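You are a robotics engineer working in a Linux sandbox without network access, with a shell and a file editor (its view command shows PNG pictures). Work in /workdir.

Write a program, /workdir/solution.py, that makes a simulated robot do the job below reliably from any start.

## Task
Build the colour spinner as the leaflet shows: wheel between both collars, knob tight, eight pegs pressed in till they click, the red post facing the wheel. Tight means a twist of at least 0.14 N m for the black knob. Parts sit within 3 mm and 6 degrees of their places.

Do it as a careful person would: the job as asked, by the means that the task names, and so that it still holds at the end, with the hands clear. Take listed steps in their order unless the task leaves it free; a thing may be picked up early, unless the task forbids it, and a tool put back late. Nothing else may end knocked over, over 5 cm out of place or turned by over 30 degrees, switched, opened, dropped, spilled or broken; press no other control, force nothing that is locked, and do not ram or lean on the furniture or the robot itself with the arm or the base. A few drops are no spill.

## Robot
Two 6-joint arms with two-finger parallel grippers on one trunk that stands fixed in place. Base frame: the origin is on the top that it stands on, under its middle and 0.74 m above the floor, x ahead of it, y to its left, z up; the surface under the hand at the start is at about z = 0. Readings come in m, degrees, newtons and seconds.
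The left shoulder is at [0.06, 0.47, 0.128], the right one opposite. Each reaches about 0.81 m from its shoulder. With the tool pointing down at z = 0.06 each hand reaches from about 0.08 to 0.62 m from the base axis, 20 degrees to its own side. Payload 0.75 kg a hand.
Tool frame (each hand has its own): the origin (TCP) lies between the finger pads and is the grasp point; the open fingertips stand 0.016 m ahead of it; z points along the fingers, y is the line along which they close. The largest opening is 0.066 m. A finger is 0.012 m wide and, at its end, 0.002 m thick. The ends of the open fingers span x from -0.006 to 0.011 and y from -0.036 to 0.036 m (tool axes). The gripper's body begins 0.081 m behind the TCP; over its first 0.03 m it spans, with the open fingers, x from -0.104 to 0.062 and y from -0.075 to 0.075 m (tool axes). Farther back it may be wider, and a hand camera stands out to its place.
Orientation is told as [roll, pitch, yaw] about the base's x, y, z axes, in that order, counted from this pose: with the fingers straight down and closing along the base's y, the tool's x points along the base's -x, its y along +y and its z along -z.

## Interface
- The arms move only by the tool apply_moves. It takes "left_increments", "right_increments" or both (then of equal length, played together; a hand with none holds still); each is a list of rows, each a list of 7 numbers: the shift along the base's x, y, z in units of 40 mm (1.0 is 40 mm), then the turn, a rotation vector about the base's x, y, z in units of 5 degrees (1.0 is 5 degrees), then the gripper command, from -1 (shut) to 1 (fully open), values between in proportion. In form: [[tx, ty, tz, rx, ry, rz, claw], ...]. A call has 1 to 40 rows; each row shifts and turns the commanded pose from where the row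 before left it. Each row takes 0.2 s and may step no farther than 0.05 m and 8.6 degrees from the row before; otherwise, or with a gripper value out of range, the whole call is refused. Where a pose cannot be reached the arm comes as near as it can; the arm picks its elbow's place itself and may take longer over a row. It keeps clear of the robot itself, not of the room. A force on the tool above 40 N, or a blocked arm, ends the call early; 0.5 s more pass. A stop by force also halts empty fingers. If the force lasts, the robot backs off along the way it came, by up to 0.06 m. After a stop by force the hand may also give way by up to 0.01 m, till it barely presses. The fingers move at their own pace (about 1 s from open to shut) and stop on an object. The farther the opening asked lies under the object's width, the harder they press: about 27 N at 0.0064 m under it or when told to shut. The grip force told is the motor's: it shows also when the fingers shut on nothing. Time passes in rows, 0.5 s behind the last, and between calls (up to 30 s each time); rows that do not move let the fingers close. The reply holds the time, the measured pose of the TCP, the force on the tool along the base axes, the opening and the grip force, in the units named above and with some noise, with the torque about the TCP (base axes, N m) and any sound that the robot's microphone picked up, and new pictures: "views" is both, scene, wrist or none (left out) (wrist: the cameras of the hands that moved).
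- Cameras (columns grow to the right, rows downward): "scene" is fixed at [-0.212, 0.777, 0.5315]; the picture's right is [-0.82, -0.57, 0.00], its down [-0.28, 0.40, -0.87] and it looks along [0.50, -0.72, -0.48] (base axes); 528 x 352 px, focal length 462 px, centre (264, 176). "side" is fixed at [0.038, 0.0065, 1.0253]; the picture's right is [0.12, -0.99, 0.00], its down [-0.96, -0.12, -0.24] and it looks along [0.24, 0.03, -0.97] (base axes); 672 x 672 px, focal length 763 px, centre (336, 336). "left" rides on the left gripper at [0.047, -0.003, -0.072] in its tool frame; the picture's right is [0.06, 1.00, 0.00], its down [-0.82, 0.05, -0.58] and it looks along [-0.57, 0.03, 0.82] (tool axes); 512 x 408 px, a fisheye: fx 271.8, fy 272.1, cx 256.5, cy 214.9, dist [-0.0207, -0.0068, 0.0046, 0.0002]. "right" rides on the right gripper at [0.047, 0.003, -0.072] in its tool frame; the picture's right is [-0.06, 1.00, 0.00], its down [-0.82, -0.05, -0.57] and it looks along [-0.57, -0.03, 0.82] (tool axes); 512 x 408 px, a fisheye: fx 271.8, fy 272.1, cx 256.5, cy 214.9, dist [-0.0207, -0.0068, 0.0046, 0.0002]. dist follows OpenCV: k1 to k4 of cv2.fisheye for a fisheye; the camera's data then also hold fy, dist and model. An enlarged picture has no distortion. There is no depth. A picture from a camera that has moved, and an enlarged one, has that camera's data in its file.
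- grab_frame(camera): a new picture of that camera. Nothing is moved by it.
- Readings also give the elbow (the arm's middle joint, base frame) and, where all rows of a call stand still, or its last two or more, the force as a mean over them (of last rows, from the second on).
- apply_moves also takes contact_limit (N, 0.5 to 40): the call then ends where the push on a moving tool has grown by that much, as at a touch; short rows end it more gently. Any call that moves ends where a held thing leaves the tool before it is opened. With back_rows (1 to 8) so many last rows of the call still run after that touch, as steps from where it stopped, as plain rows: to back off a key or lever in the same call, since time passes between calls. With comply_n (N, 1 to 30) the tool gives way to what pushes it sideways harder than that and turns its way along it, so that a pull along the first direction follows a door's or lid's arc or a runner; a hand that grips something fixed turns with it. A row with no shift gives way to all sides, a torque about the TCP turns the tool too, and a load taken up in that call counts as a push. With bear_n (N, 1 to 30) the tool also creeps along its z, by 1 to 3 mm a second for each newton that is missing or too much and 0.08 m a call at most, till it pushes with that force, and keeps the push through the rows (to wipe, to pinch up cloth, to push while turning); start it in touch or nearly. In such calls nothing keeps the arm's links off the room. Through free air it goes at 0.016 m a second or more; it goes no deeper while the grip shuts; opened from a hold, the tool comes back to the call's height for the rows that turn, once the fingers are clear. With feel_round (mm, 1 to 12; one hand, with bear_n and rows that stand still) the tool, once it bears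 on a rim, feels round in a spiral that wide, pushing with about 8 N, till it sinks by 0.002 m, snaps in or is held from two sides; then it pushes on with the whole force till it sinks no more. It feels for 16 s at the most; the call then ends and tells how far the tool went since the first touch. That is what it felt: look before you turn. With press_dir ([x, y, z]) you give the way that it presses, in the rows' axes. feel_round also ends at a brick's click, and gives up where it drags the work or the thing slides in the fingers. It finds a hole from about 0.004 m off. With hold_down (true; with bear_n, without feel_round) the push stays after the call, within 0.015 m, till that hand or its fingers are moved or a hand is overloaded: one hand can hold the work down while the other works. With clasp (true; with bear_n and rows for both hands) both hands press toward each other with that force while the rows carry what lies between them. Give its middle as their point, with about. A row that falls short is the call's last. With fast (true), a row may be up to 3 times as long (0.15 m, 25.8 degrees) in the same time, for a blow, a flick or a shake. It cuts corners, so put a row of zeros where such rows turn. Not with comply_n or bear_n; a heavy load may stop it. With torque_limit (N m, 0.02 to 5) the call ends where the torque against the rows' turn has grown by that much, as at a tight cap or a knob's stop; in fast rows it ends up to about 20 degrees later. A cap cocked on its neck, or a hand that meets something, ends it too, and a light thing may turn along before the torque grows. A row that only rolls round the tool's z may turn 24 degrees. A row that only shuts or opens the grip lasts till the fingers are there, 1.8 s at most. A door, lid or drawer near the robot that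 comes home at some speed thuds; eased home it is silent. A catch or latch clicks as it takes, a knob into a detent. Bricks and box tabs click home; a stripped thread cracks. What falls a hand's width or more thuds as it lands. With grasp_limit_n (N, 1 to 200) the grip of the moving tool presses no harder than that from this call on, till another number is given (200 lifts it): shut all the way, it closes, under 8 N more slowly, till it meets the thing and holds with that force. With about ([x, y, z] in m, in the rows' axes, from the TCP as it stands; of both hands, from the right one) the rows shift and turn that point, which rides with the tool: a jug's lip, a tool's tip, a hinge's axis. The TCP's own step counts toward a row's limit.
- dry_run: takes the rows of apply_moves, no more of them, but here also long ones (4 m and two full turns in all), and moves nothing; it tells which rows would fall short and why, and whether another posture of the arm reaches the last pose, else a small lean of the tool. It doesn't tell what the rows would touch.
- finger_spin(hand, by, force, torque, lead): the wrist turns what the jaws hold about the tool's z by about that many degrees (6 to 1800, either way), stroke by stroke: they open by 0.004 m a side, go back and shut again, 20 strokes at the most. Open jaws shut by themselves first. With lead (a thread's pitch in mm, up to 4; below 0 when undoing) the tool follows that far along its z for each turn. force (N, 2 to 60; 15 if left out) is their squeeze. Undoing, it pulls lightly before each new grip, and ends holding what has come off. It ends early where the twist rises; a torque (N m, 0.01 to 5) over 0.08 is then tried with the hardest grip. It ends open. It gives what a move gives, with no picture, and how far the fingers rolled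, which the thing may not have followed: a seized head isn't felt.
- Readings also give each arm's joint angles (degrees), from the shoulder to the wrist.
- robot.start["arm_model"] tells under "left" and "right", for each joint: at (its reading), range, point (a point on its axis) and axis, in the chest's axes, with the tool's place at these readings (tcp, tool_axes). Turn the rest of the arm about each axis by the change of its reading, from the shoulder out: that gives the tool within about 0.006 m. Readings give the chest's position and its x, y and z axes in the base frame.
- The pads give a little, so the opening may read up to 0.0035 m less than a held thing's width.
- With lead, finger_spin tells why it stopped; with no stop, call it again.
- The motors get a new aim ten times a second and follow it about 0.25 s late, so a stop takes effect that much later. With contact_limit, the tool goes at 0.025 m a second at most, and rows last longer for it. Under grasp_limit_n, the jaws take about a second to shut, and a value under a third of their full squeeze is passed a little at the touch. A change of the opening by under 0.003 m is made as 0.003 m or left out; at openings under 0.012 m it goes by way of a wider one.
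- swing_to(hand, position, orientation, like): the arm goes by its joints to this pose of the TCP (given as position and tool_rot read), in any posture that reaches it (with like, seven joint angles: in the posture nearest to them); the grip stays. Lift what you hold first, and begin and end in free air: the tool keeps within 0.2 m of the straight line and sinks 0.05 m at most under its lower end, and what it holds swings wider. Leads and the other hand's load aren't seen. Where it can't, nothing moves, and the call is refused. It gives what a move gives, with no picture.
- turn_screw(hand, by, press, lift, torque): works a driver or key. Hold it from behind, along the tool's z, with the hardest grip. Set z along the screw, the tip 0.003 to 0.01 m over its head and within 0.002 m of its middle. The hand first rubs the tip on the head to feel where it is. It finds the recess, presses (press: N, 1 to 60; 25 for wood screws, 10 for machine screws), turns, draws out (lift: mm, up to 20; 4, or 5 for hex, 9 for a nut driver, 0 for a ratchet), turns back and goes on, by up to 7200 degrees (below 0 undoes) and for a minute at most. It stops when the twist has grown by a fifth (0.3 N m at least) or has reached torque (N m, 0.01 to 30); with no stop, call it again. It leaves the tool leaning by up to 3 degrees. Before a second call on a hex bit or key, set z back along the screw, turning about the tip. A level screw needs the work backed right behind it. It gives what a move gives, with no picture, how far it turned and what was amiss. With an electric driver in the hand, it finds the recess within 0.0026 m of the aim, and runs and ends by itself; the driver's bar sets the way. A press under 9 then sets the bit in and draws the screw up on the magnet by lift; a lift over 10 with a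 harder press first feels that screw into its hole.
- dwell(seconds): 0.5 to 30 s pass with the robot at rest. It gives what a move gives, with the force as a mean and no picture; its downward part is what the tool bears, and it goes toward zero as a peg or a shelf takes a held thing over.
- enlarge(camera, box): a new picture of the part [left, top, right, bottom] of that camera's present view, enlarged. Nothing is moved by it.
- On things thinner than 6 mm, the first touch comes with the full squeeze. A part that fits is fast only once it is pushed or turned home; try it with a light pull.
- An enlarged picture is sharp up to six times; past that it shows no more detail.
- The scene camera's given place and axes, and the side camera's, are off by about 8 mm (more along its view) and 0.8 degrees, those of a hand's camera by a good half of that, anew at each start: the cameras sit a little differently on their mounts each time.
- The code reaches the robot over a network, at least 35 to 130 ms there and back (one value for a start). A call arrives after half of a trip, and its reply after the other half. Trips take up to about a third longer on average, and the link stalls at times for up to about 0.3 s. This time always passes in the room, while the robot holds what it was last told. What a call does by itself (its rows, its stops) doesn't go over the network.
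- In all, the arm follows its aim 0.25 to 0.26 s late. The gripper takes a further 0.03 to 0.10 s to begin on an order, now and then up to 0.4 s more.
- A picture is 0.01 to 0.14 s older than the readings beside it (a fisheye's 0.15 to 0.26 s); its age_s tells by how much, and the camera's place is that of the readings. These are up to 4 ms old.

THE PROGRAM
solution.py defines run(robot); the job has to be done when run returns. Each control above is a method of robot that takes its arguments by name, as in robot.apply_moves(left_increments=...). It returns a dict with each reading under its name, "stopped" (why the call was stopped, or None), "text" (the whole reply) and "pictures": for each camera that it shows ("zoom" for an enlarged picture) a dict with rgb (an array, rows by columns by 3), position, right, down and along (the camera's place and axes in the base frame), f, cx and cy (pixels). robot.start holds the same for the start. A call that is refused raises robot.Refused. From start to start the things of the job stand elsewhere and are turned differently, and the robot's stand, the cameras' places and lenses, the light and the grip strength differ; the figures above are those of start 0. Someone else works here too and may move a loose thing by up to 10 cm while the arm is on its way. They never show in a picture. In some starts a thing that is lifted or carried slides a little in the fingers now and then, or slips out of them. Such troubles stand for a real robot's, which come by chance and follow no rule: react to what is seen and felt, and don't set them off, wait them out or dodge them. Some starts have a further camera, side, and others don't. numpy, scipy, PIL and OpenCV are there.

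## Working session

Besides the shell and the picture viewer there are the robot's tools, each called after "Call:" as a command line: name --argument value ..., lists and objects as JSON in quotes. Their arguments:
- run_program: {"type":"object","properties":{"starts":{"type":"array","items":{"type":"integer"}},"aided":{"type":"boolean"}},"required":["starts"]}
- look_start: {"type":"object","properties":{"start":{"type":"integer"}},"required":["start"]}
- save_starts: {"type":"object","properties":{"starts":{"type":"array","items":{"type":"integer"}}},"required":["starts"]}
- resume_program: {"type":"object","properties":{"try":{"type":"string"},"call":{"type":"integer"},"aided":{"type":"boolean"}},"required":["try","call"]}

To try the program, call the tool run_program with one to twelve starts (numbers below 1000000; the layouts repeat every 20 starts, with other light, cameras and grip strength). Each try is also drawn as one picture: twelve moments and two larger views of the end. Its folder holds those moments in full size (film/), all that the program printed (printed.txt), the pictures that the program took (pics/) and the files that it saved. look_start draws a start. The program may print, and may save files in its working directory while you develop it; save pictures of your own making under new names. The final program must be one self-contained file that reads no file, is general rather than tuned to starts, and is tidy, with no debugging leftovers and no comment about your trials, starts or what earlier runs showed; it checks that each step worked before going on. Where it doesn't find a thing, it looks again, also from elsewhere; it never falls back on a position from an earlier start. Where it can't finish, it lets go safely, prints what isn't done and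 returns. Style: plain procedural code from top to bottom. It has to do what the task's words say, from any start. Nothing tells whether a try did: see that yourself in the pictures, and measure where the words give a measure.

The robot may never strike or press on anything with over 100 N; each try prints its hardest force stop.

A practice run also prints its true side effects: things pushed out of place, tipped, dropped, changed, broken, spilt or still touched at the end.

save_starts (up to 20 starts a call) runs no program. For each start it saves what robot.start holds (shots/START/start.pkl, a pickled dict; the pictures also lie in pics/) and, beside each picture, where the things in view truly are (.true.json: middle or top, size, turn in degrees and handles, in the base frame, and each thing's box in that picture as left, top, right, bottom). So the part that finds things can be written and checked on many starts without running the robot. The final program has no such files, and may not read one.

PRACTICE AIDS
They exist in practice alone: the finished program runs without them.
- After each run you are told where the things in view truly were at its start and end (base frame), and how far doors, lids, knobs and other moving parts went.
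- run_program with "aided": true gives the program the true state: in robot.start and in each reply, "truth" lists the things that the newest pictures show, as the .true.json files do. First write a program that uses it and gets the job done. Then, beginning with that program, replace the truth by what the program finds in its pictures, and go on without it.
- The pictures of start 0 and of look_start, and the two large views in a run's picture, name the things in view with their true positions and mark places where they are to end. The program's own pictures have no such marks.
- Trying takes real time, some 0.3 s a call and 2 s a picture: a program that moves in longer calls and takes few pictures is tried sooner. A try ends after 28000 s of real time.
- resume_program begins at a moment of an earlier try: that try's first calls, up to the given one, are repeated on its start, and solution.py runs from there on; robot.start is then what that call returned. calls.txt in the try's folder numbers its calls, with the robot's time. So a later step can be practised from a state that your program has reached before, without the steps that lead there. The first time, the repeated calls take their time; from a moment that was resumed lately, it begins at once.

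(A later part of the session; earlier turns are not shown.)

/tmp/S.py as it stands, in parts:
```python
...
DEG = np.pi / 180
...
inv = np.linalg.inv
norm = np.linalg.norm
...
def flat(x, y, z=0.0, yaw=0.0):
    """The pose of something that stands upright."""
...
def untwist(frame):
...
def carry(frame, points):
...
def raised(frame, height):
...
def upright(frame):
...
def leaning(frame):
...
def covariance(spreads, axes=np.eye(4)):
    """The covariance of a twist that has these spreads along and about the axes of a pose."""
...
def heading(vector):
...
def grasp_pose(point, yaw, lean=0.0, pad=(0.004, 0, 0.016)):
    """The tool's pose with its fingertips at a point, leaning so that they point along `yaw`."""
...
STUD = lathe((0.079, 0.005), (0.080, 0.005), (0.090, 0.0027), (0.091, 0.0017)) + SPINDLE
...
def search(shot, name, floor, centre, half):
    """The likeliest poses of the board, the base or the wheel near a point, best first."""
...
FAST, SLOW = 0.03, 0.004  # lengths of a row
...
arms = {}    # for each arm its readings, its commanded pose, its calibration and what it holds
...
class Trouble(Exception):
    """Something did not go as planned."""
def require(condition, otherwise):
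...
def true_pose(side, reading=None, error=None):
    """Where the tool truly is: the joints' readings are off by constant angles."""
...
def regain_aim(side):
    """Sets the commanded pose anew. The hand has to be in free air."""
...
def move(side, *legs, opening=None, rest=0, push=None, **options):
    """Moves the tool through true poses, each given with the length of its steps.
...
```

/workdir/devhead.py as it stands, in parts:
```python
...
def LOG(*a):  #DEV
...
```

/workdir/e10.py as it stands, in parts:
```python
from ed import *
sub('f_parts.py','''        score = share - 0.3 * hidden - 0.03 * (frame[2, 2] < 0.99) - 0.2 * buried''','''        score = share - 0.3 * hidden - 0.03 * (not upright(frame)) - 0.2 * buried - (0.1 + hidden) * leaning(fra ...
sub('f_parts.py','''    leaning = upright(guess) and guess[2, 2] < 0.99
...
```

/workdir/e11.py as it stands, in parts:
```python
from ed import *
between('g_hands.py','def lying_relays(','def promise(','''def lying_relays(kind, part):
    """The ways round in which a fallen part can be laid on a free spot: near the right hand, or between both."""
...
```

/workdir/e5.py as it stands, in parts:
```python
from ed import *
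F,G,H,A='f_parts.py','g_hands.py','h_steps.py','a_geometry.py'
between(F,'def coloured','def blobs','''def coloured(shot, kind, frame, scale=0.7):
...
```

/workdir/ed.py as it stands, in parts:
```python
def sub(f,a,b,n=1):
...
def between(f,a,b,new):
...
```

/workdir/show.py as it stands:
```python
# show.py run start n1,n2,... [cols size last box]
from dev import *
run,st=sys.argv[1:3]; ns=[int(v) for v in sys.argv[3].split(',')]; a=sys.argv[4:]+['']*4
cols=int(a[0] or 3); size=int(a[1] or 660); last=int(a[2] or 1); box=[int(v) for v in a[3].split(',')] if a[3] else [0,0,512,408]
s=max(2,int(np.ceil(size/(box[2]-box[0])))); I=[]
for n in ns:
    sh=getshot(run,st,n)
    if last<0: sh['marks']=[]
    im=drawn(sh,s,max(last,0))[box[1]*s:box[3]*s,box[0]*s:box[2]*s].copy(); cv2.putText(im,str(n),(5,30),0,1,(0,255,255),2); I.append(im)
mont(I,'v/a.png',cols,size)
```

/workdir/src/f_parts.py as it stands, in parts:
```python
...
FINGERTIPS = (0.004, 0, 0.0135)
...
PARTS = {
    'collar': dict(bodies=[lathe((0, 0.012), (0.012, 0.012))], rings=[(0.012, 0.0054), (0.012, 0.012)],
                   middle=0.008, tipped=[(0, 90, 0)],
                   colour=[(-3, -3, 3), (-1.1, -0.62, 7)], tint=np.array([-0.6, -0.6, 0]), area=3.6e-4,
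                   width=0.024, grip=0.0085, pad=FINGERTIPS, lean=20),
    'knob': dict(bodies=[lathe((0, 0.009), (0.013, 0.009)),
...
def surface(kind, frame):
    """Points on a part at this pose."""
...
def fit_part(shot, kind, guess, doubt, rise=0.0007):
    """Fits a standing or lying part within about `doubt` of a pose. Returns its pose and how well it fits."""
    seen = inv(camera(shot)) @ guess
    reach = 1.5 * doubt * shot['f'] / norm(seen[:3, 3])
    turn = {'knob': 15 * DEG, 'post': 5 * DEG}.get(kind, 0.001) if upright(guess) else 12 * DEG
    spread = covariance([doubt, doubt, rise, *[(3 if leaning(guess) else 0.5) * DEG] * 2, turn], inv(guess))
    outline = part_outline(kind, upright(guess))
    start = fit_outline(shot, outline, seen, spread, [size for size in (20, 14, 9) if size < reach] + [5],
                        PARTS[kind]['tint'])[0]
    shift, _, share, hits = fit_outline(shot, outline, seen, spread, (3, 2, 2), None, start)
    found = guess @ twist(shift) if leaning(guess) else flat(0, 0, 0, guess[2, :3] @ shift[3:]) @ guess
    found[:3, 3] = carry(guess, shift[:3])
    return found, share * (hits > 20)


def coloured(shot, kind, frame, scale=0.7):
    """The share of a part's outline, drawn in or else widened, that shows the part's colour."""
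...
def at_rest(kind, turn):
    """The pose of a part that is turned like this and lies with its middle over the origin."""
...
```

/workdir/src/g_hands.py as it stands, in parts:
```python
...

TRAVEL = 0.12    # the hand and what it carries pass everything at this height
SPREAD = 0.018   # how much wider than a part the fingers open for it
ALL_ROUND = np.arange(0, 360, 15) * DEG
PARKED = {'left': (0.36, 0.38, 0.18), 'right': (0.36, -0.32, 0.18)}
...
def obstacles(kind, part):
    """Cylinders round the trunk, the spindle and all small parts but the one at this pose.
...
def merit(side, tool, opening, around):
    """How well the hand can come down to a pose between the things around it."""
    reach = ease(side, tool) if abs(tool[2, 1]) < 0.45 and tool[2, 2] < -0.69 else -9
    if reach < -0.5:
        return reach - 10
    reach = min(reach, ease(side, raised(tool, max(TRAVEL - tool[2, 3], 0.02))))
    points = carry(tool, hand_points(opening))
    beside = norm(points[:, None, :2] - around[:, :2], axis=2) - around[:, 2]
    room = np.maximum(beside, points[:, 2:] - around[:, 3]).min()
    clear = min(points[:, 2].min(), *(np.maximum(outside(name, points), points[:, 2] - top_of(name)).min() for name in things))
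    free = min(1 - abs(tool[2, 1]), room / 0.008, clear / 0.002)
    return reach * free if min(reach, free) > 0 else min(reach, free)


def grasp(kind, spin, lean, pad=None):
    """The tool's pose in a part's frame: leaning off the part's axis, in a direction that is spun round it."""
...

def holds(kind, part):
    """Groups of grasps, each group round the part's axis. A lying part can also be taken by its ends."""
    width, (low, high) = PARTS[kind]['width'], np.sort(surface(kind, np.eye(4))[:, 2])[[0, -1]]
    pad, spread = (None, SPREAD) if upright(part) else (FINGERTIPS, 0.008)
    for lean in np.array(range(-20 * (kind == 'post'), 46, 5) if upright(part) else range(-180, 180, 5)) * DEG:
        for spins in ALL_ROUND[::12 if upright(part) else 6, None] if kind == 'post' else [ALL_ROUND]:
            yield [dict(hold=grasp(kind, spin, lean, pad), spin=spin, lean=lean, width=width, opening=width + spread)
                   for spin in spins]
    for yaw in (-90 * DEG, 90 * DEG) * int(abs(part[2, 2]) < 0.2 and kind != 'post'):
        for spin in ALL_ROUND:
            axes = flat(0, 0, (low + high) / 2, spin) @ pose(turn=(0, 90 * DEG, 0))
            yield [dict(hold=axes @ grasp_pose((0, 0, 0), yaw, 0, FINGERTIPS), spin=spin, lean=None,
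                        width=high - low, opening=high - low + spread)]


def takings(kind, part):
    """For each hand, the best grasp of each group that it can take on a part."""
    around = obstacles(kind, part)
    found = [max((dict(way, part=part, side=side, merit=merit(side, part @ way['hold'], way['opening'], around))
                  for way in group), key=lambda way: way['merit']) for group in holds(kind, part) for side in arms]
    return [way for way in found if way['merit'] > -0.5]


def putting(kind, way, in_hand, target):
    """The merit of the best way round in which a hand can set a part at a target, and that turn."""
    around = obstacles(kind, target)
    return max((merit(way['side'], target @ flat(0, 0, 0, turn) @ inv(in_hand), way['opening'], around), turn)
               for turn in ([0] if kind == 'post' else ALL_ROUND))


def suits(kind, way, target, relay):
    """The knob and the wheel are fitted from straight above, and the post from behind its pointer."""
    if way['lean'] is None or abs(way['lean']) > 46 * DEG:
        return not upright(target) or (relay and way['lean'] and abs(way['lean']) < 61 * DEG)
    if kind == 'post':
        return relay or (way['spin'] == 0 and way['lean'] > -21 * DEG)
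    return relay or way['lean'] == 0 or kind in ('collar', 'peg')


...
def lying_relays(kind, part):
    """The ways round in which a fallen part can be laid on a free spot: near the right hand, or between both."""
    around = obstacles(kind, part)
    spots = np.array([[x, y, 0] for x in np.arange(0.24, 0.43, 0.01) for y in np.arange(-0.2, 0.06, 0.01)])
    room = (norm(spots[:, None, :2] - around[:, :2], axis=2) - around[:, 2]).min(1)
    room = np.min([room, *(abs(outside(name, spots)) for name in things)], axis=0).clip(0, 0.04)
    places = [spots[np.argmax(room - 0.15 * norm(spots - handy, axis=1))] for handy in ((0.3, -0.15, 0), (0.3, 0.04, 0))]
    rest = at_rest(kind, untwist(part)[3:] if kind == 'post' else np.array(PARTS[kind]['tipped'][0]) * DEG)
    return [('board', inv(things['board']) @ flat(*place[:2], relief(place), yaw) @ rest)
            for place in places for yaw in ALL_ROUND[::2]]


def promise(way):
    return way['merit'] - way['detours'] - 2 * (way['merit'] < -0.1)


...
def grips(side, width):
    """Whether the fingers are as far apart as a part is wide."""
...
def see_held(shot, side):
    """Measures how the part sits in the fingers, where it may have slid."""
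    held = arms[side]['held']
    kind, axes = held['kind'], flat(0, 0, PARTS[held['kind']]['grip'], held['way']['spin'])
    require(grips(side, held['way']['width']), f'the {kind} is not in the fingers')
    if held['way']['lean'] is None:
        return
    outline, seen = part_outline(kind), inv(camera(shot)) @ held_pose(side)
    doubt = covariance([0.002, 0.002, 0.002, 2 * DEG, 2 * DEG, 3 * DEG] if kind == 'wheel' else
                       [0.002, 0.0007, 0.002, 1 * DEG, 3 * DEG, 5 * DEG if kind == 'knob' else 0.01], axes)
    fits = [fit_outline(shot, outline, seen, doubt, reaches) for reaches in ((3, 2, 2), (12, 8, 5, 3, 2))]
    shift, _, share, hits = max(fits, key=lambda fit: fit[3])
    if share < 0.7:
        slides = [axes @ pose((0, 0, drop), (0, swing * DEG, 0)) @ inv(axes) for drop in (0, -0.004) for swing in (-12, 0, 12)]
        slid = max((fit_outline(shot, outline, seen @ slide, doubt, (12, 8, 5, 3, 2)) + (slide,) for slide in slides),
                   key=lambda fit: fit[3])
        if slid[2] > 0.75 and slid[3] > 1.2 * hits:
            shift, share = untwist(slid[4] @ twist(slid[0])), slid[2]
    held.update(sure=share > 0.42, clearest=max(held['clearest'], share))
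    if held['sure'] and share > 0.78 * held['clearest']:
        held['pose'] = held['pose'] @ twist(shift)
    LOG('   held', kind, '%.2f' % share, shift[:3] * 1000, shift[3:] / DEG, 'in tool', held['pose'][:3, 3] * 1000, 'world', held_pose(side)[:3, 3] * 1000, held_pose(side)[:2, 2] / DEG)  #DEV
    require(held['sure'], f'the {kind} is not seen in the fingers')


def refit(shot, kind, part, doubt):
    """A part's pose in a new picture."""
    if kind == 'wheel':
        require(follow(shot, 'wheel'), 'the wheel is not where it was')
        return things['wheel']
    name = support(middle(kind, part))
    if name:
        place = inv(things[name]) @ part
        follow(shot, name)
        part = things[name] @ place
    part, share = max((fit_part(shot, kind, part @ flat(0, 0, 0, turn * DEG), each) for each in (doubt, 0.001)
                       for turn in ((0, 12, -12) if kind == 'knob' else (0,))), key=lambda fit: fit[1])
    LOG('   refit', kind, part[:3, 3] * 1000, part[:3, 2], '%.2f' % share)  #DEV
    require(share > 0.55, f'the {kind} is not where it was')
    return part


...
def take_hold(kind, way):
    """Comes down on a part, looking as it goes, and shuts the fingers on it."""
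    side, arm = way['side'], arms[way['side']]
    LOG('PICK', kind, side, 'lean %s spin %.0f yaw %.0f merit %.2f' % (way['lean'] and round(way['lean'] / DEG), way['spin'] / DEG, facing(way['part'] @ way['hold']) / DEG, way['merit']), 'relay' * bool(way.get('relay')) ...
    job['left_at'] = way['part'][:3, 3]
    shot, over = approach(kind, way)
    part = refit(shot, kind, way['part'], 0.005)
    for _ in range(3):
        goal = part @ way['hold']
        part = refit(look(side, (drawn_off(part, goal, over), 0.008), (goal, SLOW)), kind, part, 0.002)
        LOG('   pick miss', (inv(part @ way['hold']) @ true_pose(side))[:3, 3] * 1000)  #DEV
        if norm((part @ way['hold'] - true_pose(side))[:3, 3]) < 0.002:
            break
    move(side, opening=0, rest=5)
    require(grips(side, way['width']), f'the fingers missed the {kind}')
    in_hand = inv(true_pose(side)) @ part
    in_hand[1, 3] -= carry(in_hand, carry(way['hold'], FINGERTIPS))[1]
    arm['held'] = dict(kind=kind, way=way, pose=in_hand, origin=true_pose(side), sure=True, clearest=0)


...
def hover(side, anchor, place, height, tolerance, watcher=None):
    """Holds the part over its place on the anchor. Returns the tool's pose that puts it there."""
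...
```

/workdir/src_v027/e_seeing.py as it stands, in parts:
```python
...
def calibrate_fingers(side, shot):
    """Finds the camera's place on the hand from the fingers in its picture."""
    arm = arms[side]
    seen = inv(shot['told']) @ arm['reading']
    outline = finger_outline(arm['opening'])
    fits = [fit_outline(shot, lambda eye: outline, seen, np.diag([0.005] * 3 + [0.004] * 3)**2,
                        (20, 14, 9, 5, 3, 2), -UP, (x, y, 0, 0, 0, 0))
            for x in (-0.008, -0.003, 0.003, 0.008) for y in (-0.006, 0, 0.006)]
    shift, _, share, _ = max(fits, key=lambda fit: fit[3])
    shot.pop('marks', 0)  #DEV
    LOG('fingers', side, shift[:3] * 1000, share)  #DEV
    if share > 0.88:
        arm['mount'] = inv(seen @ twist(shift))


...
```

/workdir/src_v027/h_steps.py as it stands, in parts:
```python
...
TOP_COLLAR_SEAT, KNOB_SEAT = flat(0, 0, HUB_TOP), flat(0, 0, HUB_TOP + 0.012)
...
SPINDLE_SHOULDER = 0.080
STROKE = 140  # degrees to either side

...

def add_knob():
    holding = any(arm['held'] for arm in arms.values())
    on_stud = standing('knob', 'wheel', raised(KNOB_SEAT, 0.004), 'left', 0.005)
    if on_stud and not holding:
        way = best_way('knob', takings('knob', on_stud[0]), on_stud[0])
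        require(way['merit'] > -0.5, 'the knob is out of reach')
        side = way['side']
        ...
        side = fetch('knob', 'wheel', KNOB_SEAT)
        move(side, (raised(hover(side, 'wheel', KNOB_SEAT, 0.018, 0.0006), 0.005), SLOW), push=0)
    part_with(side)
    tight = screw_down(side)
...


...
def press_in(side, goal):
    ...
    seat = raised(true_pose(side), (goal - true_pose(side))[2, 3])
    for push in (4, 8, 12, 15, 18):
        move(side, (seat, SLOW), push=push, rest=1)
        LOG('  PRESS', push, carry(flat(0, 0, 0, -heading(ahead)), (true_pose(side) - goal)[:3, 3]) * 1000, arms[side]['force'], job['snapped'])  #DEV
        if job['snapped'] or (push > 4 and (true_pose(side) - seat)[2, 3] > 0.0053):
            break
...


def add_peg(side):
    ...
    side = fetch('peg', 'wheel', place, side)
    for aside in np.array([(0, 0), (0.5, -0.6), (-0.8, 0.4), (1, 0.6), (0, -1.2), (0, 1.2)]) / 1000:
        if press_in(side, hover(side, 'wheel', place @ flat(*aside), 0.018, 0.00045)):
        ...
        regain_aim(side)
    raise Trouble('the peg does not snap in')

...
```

```bash
cd /workdir && cat pegstat.py | head -30 | cut -c1-200; cat > t62.py <<'E'
import glob,re,numpy as np,collections
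T=[]
for d in sorted(glob.glob('runs/02[679]_start*/log.txt')):
    cur=None
    for l in open(d,errors='ignore'):
        if l.startswith('  LAND'):
            v=np.array(re.search(r'\[(.*?)\]',l)[1].split(),float); cur=dict(d=d[5:18],land=v,p=[]); T.append(cur)
        if l.startswith('  PRESS'):
            a=re.findall(r'\[(.*?)\]',l); cur['p'].append((int(l.split()[1]),np.array(a[0].split(),float),np.array(a[1].split(),float),'True' in l))
ok=[t for t in T if t['p'][-1][3]]; bad=[t for t in T if not t['p'][-1][3]]
print(len(ok),len(bad),collections.Counter(t['p'][-1][0] for t in ok),collections.Counter(t['p'][-1][0] for t in bad))
for name,G in (('ok',ok),('bad',bad)):
    for k in range(5):
        z=[(t['p'][k][1][2],t['p'][k][2][2]) for t in G if len(t['p'])>k and not t['p'][k][3]]
        if z: print(name,k,len(z),np.percentile(np.array(z)[:,0],[0,5,25,50,75,95,100]).round(1),'F',np.percentile(np.array(z)[:,1],[5,50,95]).round(1))
print(collections.Counter(t['d'] for t in bad if t['p'][-1][0]==18).most_common(12))
for t in [t for t in bad if t['p'][-1][0]==18][::3][:22]: print(t['d'],t['land'],*['%.1f/%.0f'%(p[1][2],p[2][2]) for p in t['p']],t['p'][-1][1][:2],t['p'][-1][2][:2])
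E
python3 t62.py | cut -c1-190
```

```text
import re,glob,sys,numpy as np
np.set_printoptions(precision=1,suppress=True,linewidth=200)
A=lambda s: np.array(s.split(),float)
run=sys.argv[1]; verbose=len(sys.argv)>2; rows=[]
for d in sorted(glob.glob(f'/workdir/runs/{run}_start*'),key=lambda d:int(d.split('start')[1])):
    st=d.split('start')[1]; t=open(d+'/log.txt').read(); s=''
    parts=t.split('  LAND ')
    for before,p in zip(parts,parts[1:]):
        m=re.match(r'(\S+) (\S+) \[(.*?)\]',p); pr=re.findall(r'PRESS (\d+) \[(.*?)\] \[(.*?)\] (\w+)',p)
        if not pr: continue
        hv=A(re.findall(r'hover miss \[(.*?)\]',before)[-1]); sw=re.search(r'SWEPT \[(.*?)\]',p); res=re.search(r'RESIDUAL \[(.*?)\]',p)
        ok=pr[-1][3]=='True'; rows.append((st,float(m[1]),float(m[2]),hv,A(m[3]),A(sw[1]) if sw else None,int(pr[-1][0]),A(pr[-1][1]),ok,A(res[1]) if res else None))
        s+=('B' if sw else 'a')+('+' if ok else '-')+' '
        if verbose and st in sys.argv[2:]: print('  ',*rows[-1])
    R=[r[9] for r in rows if r[0]==st and r[9] is not None]
    print(st,s,'residual',np.median(R,0) if R else '')
for sw in (0,5):
    r=[x for x in rows if (x[2]>0)==(sw>0)]; print('sweep',sw,sum(x[8] for x in r),len(r))
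208 120 Counter({12: 159, 8: 42, 15: 7}) Counter({8: 95, 18: 24, 15: 1})
ok 0 208 [1.1 1.9 2.5 3.  3.6 4.2 4.9] F [ 7.2  8.9 11.2]
ok 1 166 [-0.7  1.1  1.6  1.8  2.   2.4  2.9] F [ 9.2 11.1 12.6]
ok 2 7 [-1.2 -0.8  0.2  1.4  1.8  2.   2. ] F [11.4 12.3 13.1]
bad 0 120 [-4.   4.   5.6  5.9  6.2  6.6  7.5] F [ 8.7 12.2 14.4]
bad 1 120 [-5.8  4.   5.4  5.8  6.   6.5  7.5] F [12.4 14.9 17.2]
bad 2 25 [-5.9 -5.8  3.7  4.2  4.9  5.3  5.3] F [ 9.4 16.9 19. ]
bad 3 25 [-6.1 -5.9  1.3  4.   4.8  5.2  5.3] F [13.1 19.1 20.8]
bad 4 24 [-6.2 -6.  -3.3  3.8  4.3  4.6  4.7] F [16.3 21.  23.9]
[('029_start147/', 6), ('027_start125/', 5), ('027_start121/', 3), ('029_start157/', 3), ('027_start127/', 2), ('029_start141/', 2), ('029_start150/', 2), ('026_start101/', 1)]
026_start101/ [-0.6 -0.   5.7] 4.9/12 4.8/14 4.7/19 4.7/21 4.6/24 [-0.6 -0.4] [-1.2 -1.1]
027_start121/ [-0.8 -0.1  4.9] -3.8/4 -5.8/11 -5.8/9 -5.9/14 -6.0/16 [-1.8 -0.2] [ 0.  -0.1]
027_start125/ [ 0.  -0.5  4.9] 4.4/12 4.3/15 4.2/17 3.9/19 3.8/21 [-0.3 -0.5] [ 0.3 -3. ]
027_start127/ [-0.7 -0.7  6.8] 4.8/10 4.7/12 4.7/16 4.6/18 4.6/21 [ 1.1 -1.2] [-1.5 -4.5]
029_start141/ [-0.3 -0.5  5.8] 5.3/14 5.1/16 5.1/18 5.0/21 4.4/22 [ 0.3 -1.3] [-1.5 -1.6]
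029_start147/ [ 0.5 -0.7  4.8] 4.2/9 4.1/13 4.0/19 4.0/18 3.9/22 [ 1.4 -0.9] [-0.8 -3.3]
029_start147/ [-0.7  0.1  4.4] 4.2/8 4.0/13 3.8/17 3.8/20 3.8/21 [-0.4 -0.6] [0.  0.7]
029_start157/ [ 0.8 -0.9  6.5] 5.7/10 5.2/14 4.4/17 -1.6/16 -3.8/16 [ 0.9 -1.8] [0.2 0.1]
```

```bash
cd /workdir && for s in 029_start147 027_start125 029_start157 029_start150 029_start141 029_start140 029_start142 029_start145 029_start152; do echo $s $(grep -a "^SNAP\|does not snap" runs/$s/log.txt | sed 's/SNAP//; s/TROUBLE.*/X/' | tr -d '\n'); done | cut -c1-200; grep -av "^  move" runs/029_start147/log.txt | grep -a -B75 -A3 "does not snap" | grep -a "SHOT\|see wheel\|LAND" | cut -c1-160 | tail -32
```

```text
029_start147 [0. 0.] [1. 0.6] [ 0.5 -0.6]X [1. 0.6] [0. 0.] [0. 0.] [ 0.5 -0.6] [-0.8 0.4]
027_start125 [0. 0.] [ 0.5 -0.6] [0. 0.] [ 0.5 -0.6] [0. 0.] [ 0.5 -0.6] [0. 1.2]
029_start157 [0. 0.] [0. 0.] [0. 0.] [0. 0.] [0. 0.] [0. 0.] [0. 0.]
029_start150 [0. 0.] [0. 0.] [0. 0.] [0. 0.] [0. 0.] [ 0. -1.2] [0. 0.] [0. 0.]
029_start141 [0. 0.] [0. 0.] [1. 0.6] [ 0.5 -0.6] [0. 0.] [0. 0.] [0. 0.] [-0.8 0.4]
029_start140 [ 0.5 -0.6] [ 0.5 -0.6] [0. 0.] [0. 0.] [0. 0.] [0. 0.] [0. 0.] [0. 0.]
029_start142 [0. 0.] [0. 0.] [ 0.5 -0.6] [ 0.5 -0.6] [-0.8 0.4] [ 0.5 -0.6] [0. 0.] [0. 0.]
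029_start145 [0. 0.] [0. 0.] [0. 0.] [0. 0.] [ 0.5 -0.6] [0. 0.] [0. 0.]
029_start152 [0. 0.] [0. 0.] [-0.8 0.4] [ 0.5 -0.6] [0. 0.] [0. 0.] [0. 0.] [-0.8 0.4]
SHOT 150 right
see wheel 0.96 91 [ 0.1 -0.1  0.1] [0.  0.1 0.1] at [272.9 151.9  36.9] 68.4 err [-2.6 -0.  -0.1  6.4  0.8 -5.5]
  LAND 0.6 0 [-0.5  0.9  4.9] [0.6 2.1 1.5]
SHOT 151 right
see wheel 0.97 86 [-0.3  0.3 -0.2] [-0.   0.   0.2] at [272.5 151.7  36.8] 68.1 err [-2.6 -0.  -0.1  6.4  0.8 -5.5]
SHOT 152 right
see wheel 0.96 99 [ 0.1 -0.2 -0. ] [-0. -0.  0.] at [272.8 151.7  36.8] 68.1 err [-2.6 -0.  -0.1  6.4  0.8 -5.5]
SHOT 153 right
see wheel 0.96 93 [-0.   0.1 -0.1] [-0.   0.1 -0. ] at [272.6 151.7  36.8] 68.1 err [-2.6 -0.  -0.1  6.4  0.8 -5.5]
  LAND 0.6 0 [ 0.5 -0.7  4.8] [0. 1. 2.]
SHOT 154 right
see wheel 0.95 92 [-0.1  0.1 -0.1] [ 0.  -0.   0.2] at [272.5 151.6  36.7] 73.2 err [-2.6 -0.  -0.1  6.4  0.8 -5.5]
SHOT 155 right
see wheel 0.99 91 [ 0.2 -0.1  0. ] [-0. -0.  0.] at [272.7 151.8  36.7] 73.3 err [-2.6 -0.  -0.1  6.4  0.8 -5.5]
  LAND 0.6 0 [-0.8  0.5  5.1] [-0.2 -2.1  0.5]
SHOT 156 right
see wheel 0.95 91 [-0.   0.3 -0. ] [0.  0.  0.2] at [272.4 151.9  36.7] 72.9 err [-2.6 -0.  -0.1  6.4  0.8 -5.5]
SHOT 157 right
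see wheel 0.94 95 [-0.1 -0.4 -0. ] [-0.   0.1 -0.1] at [272.7 151.7  36.7] 72.8 err [-2.6 -0.  -0.1  6.4  0.8 -5.5]
SHOT 158 right
see wheel 0.95 92 [-0.2 -0.  -0.2] [-0.1 -0.   0. ] at [272.7 151.6  36.6] 72.9 err [-2.6 -0.  -0.1  6.4  0.8 -5.5]
SHOT 159 right
see wheel 0.93 92 [0.  0.2 0. ] [ 0.  -0.   0.4] at [272.5 151.7  36.6] 72.7 err [-2.6 -0.  -0.1  6.4  0.8 -5.5]
  LAND 0.6 0 [-1.3  0.1  4.3] [0.8 1.1 2.2]
SHOT 160 right
see wheel 0.96 91 [-0.1 -0.   0.1] [0.  0.  0.1] at [272.5 151.5  36.6] 73.3 err [-2.6 -0.  -0.1  6.4  0.8 -5.5]
  LAND 0.6 0 [-0.7  0.1  4.4] [0.8 0.8 4.8]
SHOT 161 right
```

```bash
cd /workdir && python3 show.py 29 147 150,155,160,163 2 900 3 156,60,356,260; grep -a -A12 "^SHOT 155 " runs/029_start147/log.txt | cut -c1-220
```

```text
SHOT 155 right
   held peg 0.85 [-0.1 -0.1  0.2] [-0.3  0.3 -0. ] in tool [ 3.  -0.1 21.7] world [253.1  84.1  64.7] [0.2 0.5]
see wheel 0.99 91 [ 0.2 -0.1  0. ] [-0. -0.  0.] at [272.7 151.8  36.7] 73.3 err [-2.6 -0.  -0.1  6.4  0.8 -5.5]
   hover miss [-0.2 -0.1 -0.5]
  move r 967.4 [253.3  81.1  74. ] miss [-0.4 -0.3  0.1] [ 0.  -0.1  0.1  0.1 -0.   0. ] dq [-0.   0.2  2.   0.1 -2.2 -0.4] F [-0.2 -2.1  0.5] M [ 1. -2. -3.] lead [-0.6  0.5  1.   0.4 -0.6 -0.5] w 0.0115 26.7 
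  LAND 0.6 0 [-0.8  0.5  5.1] [-0.2 -2.1  0.5]
  move r 968.6 [253.   81.5  73. ] miss [-0.3  0.3  3.8] [-0.1 -0.2 -0.3  0.6  0.4 -0.2] dq [ 0.   0.2  0.6  0.  -0.8 -0.1] F [ 0.2 -0.9 12.3] M [-18.   7.  -4.] lead [-0.4  1.1  1.7 -0.1 -0.9 -0.3] w 0.0115 27.6 
  PRESS 4 [-0.4  0.6  4. ] [ 0.2 -0.9 12.3] False
  move r 969.8 [253.   81.6  73. ] miss [-0.3  0.4  3.9] [-0.1 -0.4  0.   0.6 -0.  -0.1] dq [ 0.1  0.2  0.3 -0.6 -0.4  0.2] F [-0.5 -1.5 12.4] M [5. 5. 3.] lead [ 0.1  1.8  1.6 -0.5 -0.3  0.2] w 0.0115 27.6 
  PRESS 8 [-0.3  0.6  4.1] [-0.5 -1.5 12.4] False
  move r 970.7 [252.9  81.6  72.9] miss [-0.4  0.5  3.8] [-0.1 -0.2 -0.3  0.5  0.3 -0. ] dq [ 0.1  0.4 -0.  -0.6  0.   0.1] F [-0.7 -3.1 16.9] M [-6.  9.  1.] lead [ 0.1  2.2  2.1 -0.4 -0.5  0.2] w 0.0115 27.4 
  PRESS 12 [-0.2  0.7  4. ] [-0.7 -3.1 16.9] False
  move r 971.7 [252.9  81.6  72.9] miss [-0.4  0.5  3.8] [-0.1 -0.2 -0.3  0.4  0.3  0.1] dq [ 0.1  0.2  0.3 -0.5 -0.3  0. ] F [-0.2 -1.4 19.4] M [-6. 10.  5.] lead [ 0.1  2.6  2.3 -0.5 -0.5  0.1] w 0.0115 27.6 
```

View /workdir/v/a.png

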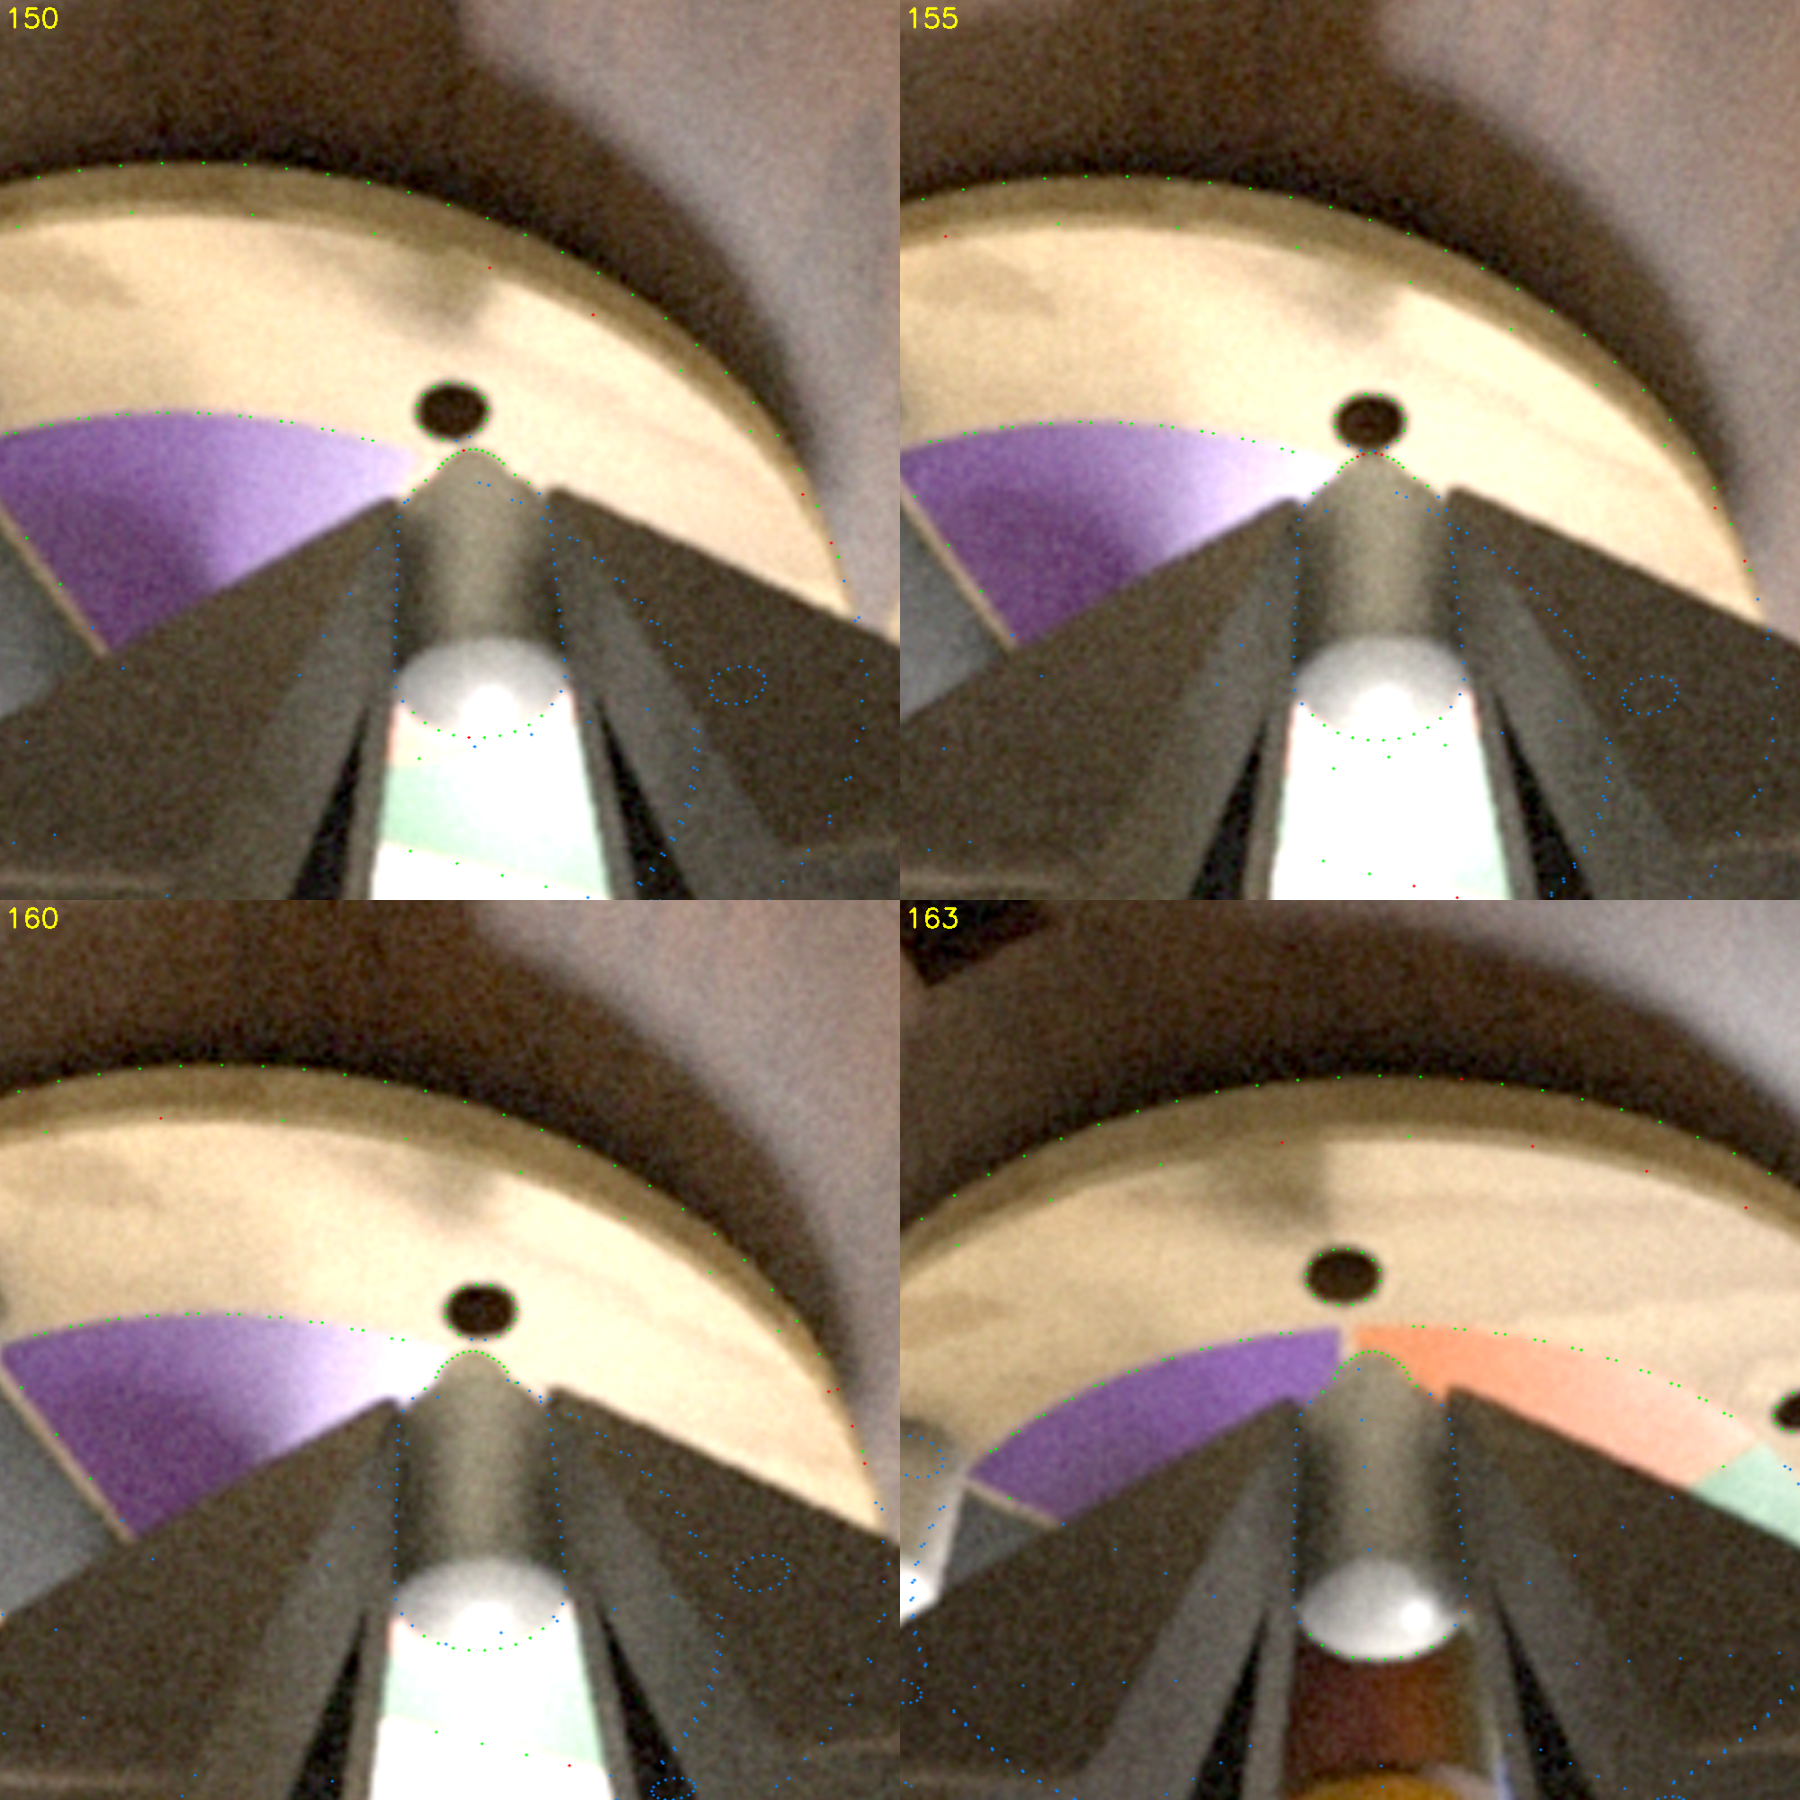

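```bash
cd /workdir && cat > e12.py <<'E'
from ed import *
sub('e_seeing.py','[0.005] * 3 + [0.004] * 3','[0.005] * 3 + [0.008] * 3')
sub('e_seeing.py','share > 0.88','share > 0.78')
sub('g_hands.py','''    require(share > 0.55, f'the {kind} is not where it was')''','''    require(share + 0.3 * coloured(shot, kind, part) > 0.55, f'the {kind} is not where it was')''')
sub('g_hands.py','sure=share > 0.42','sure=share > 0.33')
sub('g_hands.py',"if held['sure'] and share > 0.78 * held['clearest']:","if share > max(0.42, 0.78 * held['clearest']):")
sub('g_hands.py','tool[2, 2] < -0.69','tool[2, 2] < -0.6')
between('g_hands.py','def holds(','def takings(','''def holds(kind, part):
    """Groups of grasps, each group round the part's axis.

    A lying part can also be taken roughly, from any side, to be laid elsewhere. Such grasps have no lean.
    """
    width = PARTS[kind]['width']
    pad, spread = (None, SPREAD) if upright(part) else (FINGERTIPS, SPREAD_LYING)
    for lean in np.array(range(-20 * (kind == 'post'), 46, 5) if upright(part) else range(-180, 180, 5)) * DEG:
        for spins in ALL_ROUND[::12 if upright(part) else 6, None] if kind == 'post' else [ALL_ROUND]:
            yield [dict(hold=grasp(kind, spin, lean, pad), spin=spin, lean=lean, width=width,
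                        opening=width + spread, square=1) for spin in spins]
    for yaw in [] if upright(part) or kind == 'post' else ALL_ROUND + heading(part[:, 2]):
        across = carry(flat(0, 0, 0, -yaw), surface(kind, part))
        centre = carry(flat(0, 0, 0, yaw), (across.max(0) + across.min(0)) / 2)
        square = 1 - 0.6 * abs(np.sin(2 * (yaw - heading(part[:, 2]))))
        yield [dict(hold=inv(part) @ grasp_pose(centre, yaw, lean * DEG, FINGERTIPS), spin=0, lean=None,
                    opening=np.ptp(across[:, 1]) + spread, square=square) for lean in range(-40, 41, 10)]


''')
between('g_hands.py','def takings(','def putting(','''def takings(kind, part):
    """For each hand, the best grasp of each group that it can take on a part."""
    around, found = obstacles(kind, part), []
    for group in holds(kind, part):
        for side in arms:
            ways = [dict(way, part=part, side=side, merit=merit(side, part @ way['hold'], way['opening'], around))
                    for way in group if (part @ way['hold'])[2, 2] < -0.69]
            found += sorted(ways, key=lambda way: way['merit'])[-1:]
    return [dict(way, merit=way['merit'] * way['square']) for way in found if way['merit'] > -0.1]


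''')
sub('g_hands.py','''        return not upright(target) or (relay and way['lean'] and abs(way['lean']) < 61 * DEG)''','''        return not upright(target)''')
sub('g_hands.py','''SPREAD = 0.018   # how much wider than a part the fingers open for it
''','''SPREAD, SPREAD_LYING = 0.018, 0.008  # how much wider than a part the fingers open for it
''')
sub('g_hands.py','TRAVEL = 0.12    #','TRAVEL = 0.12  #')
sub('g_hands.py','''    rest = at_rest(kind, untwist(part)[3:] if kind == 'post' else np.array(PARTS[kind]['tipped'][0]) * DEG)
''','''    rests = [at_rest(kind, np.array(tipped) * DEG) for tipped in PARTS[kind]['tipped'] if norm(tipped) % 180]
    rest = max(rests, key=lambda rest: rest[2, :3] @ part[2, :3] if kind == 'post' else -abs(rest - part)[2, 2])
''')
sub('g_hands.py',"way['merit'] - way['detours'] - 2 * (way['merit'] < -0.1)","way['merit'] - way['detours'] - 0.5 * (way['merit'] < 0.1) - 2 * (way['merit'] < -0.1)")
sub('g_hands.py','''    require(grips(side, way['width']), f'the fingers missed''','''    way.setdefault('width', max(arm['opening'] + 0.0015, 0.012))
    require(grips(side, way['width']), f'the fingers missed''')
# posts that rest on an edge
sub('f_parts.py','''    spread = covariance([doubt, doubt, rise, *[(3 if leaning(guess) else 0.5) * DEG] * 2, turn], inv(guess))
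''','''    loose = kind == 'post' and guess[2, 2] < 0.99
    rise, tilt = (rise, 0.5) if not loose else (rise, 3) if upright(guess) else (doubt, 1500 * doubt)
    spread = covariance([doubt, doubt, rise, tilt * DEG, tilt * DEG, turn], inv(guess))
''')
sub('f_parts.py','if leaning(guess) else flat','if loose else flat')
# the knob and the pegs
sub('h_steps.py','''def add_knob():''','''def set_on_stud(side):
    """Sets the held knob down till the stud is in it."""
    for aside in ASIDE:
        goal = raised(hover(side, 'wheel', KNOB_SEAT @ flat(*1.1 * aside), 0.018, 0.0006), 0.005)
        move(side, (goal, SLOW), push=0)
        LOG('  STUD', aside * 1000, (true_pose(side) - goal)[:3, 3] * 1000)  #DEV
        if (true_pose(side) - goal)[2, 3] < 0.0042:
            return
        move(side, (raised(true_pose(side), 0.012), SLOW), push=0)
        regain_aim(side)
    raise Trouble('the knob does not go over the stud')


def add_knob():''')
sub('h_steps.py','''        move(side, (raised(hover(side, 'wheel', KNOB_SEAT, 0.018, 0.0006), 0.005), SLOW), push=0)
''','''        set_on_stud(side)
''')
sub('h_steps.py','''np.array([(0, 0), (0.5, -0.6), (-0.8, 0.4), (1, 0.6), (0, -1.2), (0, 1.2)]) / 1000:''','ASIDE:')
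sub('h_steps.py','''STROKE = 140''','''ASIDE = np.array([(0, 0), (0.5, -0.6), (-0.8, 0.4), (1.1, 0.6), (-0.5, -1.1), (0, 1.2), (1.5, -0.4)]) / 1000  # aims to try
STROKE = 140''')
sub('h_steps.py','''(push > 4 and (true_pose(side) - seat)[2, 3] > 0.0053)''','''(true_pose(side) - seat)[2, 3] > highest''')
sub('h_steps.py','''    for push in (4, 8, 12, 15, 18):''','''    for push, highest in ((4, 1), (8, 0.0053), (12, 0.0036), (15, 0.0036), (18, 0)):''')
sub('h_steps.py','''    raise Trouble('the peg does not snap in')''','''    arms[side]['held']['sure'] = False
    raise Trouble('the peg does not snap in')''')
E
python3 e12.py; grep -a -A8 "^SHORT" runs/029_start140/log.txt | cut -c1-200; grep -a -B6 "^SHORT" runs/029_start140/log.txt | cut -c1-200; for s in 145 147 152 157; do echo $s; grep -a "FALLEN\|^SHOT\|^FAILED\|no loose" runs/029_start$s/log.txt | grep -av "collar" | grep -a -B14 "no loose" | grep -a "^SHOT" | tr '\n' ' '; echo; done
```

```text
SHORT clock: 1100.1
left_position: [0.3654, 0.385, 0.1994]
left_tool_rot: [2.2, -0.6, -6.6]
left_contact_force: [0.5, 0.6, 0.1]
left_mean force: [0.13, 0.01, -0.36]
left_moment: [0.01, -0.02, 0.0]
left_grip_width: 0.0659
left_grip_force: 0.1
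left_joint angles: [17.0, -7.8, 0.0, 104.3, -2.3, 83.3, 10.6]
   hover miss [-2.4  3.5 18. ]
  move r 1097.8 [270.6  85.2  94.5] miss [-0.9  4.3 16.8] [ 0.3 -1.2 -0.8 -0.   0.1 -0. ] dq [ 0.1  1.4  0.5 -0.2  0.   0.6] F [-0.2  2.1 24.3] M [-318. -160.  -19.] lead [-0.2  2.9  2.   0.5  0.   0.
SHOT 174 right
   held peg 0.96 [-0.1 -0.   0. ] [-0.   0.3  0. ] in tool [-0.5 -0.  17.7] world [266.5  96.9  81.8] [-1.  -1.4]
see wheel 0.88 89 [ 0.6 -0.6  0.1] [0.  0.  0.5] at [294.9 155.5  36.2] -159.3 err [ 2.1  0.2  0.2 -4.5 -3.1  2.7]
   hover miss [-4.2  1.7 17.1]
SHORT clock: 1100.1
145
SHOT 162 right SHOT 163 right SHOT 164 right SHOT 165 right SHOT 166 left SHOT 167 right SHOT 168 right SHOT 169 left SHOT 170 left SHOT 171 left SHOT 172 right SHOT 173 right SHOT 174 left SHOT 175 left 
147
SHOT 258 right SHOT 259 right SHOT 260 right SHOT 261 right SHOT 262 left SHOT 263 right SHOT 264 left SHOT 265 right SHOT 266 left SHOT 267 right SHOT 268 right SHOT 269 left SHOT 270 left 
152
SHOT 54 left SHOT 55 left SHOT 56 right SHOT 57 left SHOT 58 right SHOT 59 right SHOT 60 left SHOT 61 right SHOT 62 left SHOT 63 right SHOT 64 left SHOT 65 right SHOT 66 left SHOT 191 right SHOT 192 left SHOT 193 right SHOT 194 left SHOT 195 right SHOT 196 left SHOT 197 right SHOT 198 left SHOT 199 right SHOT 200 left SHOT 201 left SHOT 202 left 
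157
SHOT 57 left SHOT 58 left SHOT 59 left SHOT 60 left SHOT 61 right SHOT 62 left SHOT 63 left SHOT 64 left SHOT 65 left SHOT 66 right SHOT 67 right SHOT 68 right SHOT 69 right SHOT 208 left SHOT 209 left SHOT 210 left SHOT 211 right SHOT 212 right SHOT 213 right SHOT 214 left SHOT 215 right SHOT 216 left SHOT 217 right SHOT 218 left SHOT 219 left SHOT 220 right SHOT 221 right SHOT 230 left SHOT 231 right SHOT 232 right SHOT 233 left SHOT 234 right SHOT 235 left SHOT 236 right SHOT 237 right SHOT 238 left SHOT 239 right SHOT 240 right SHOT 241 left SHOT 242 right SHOT 243 right 
```

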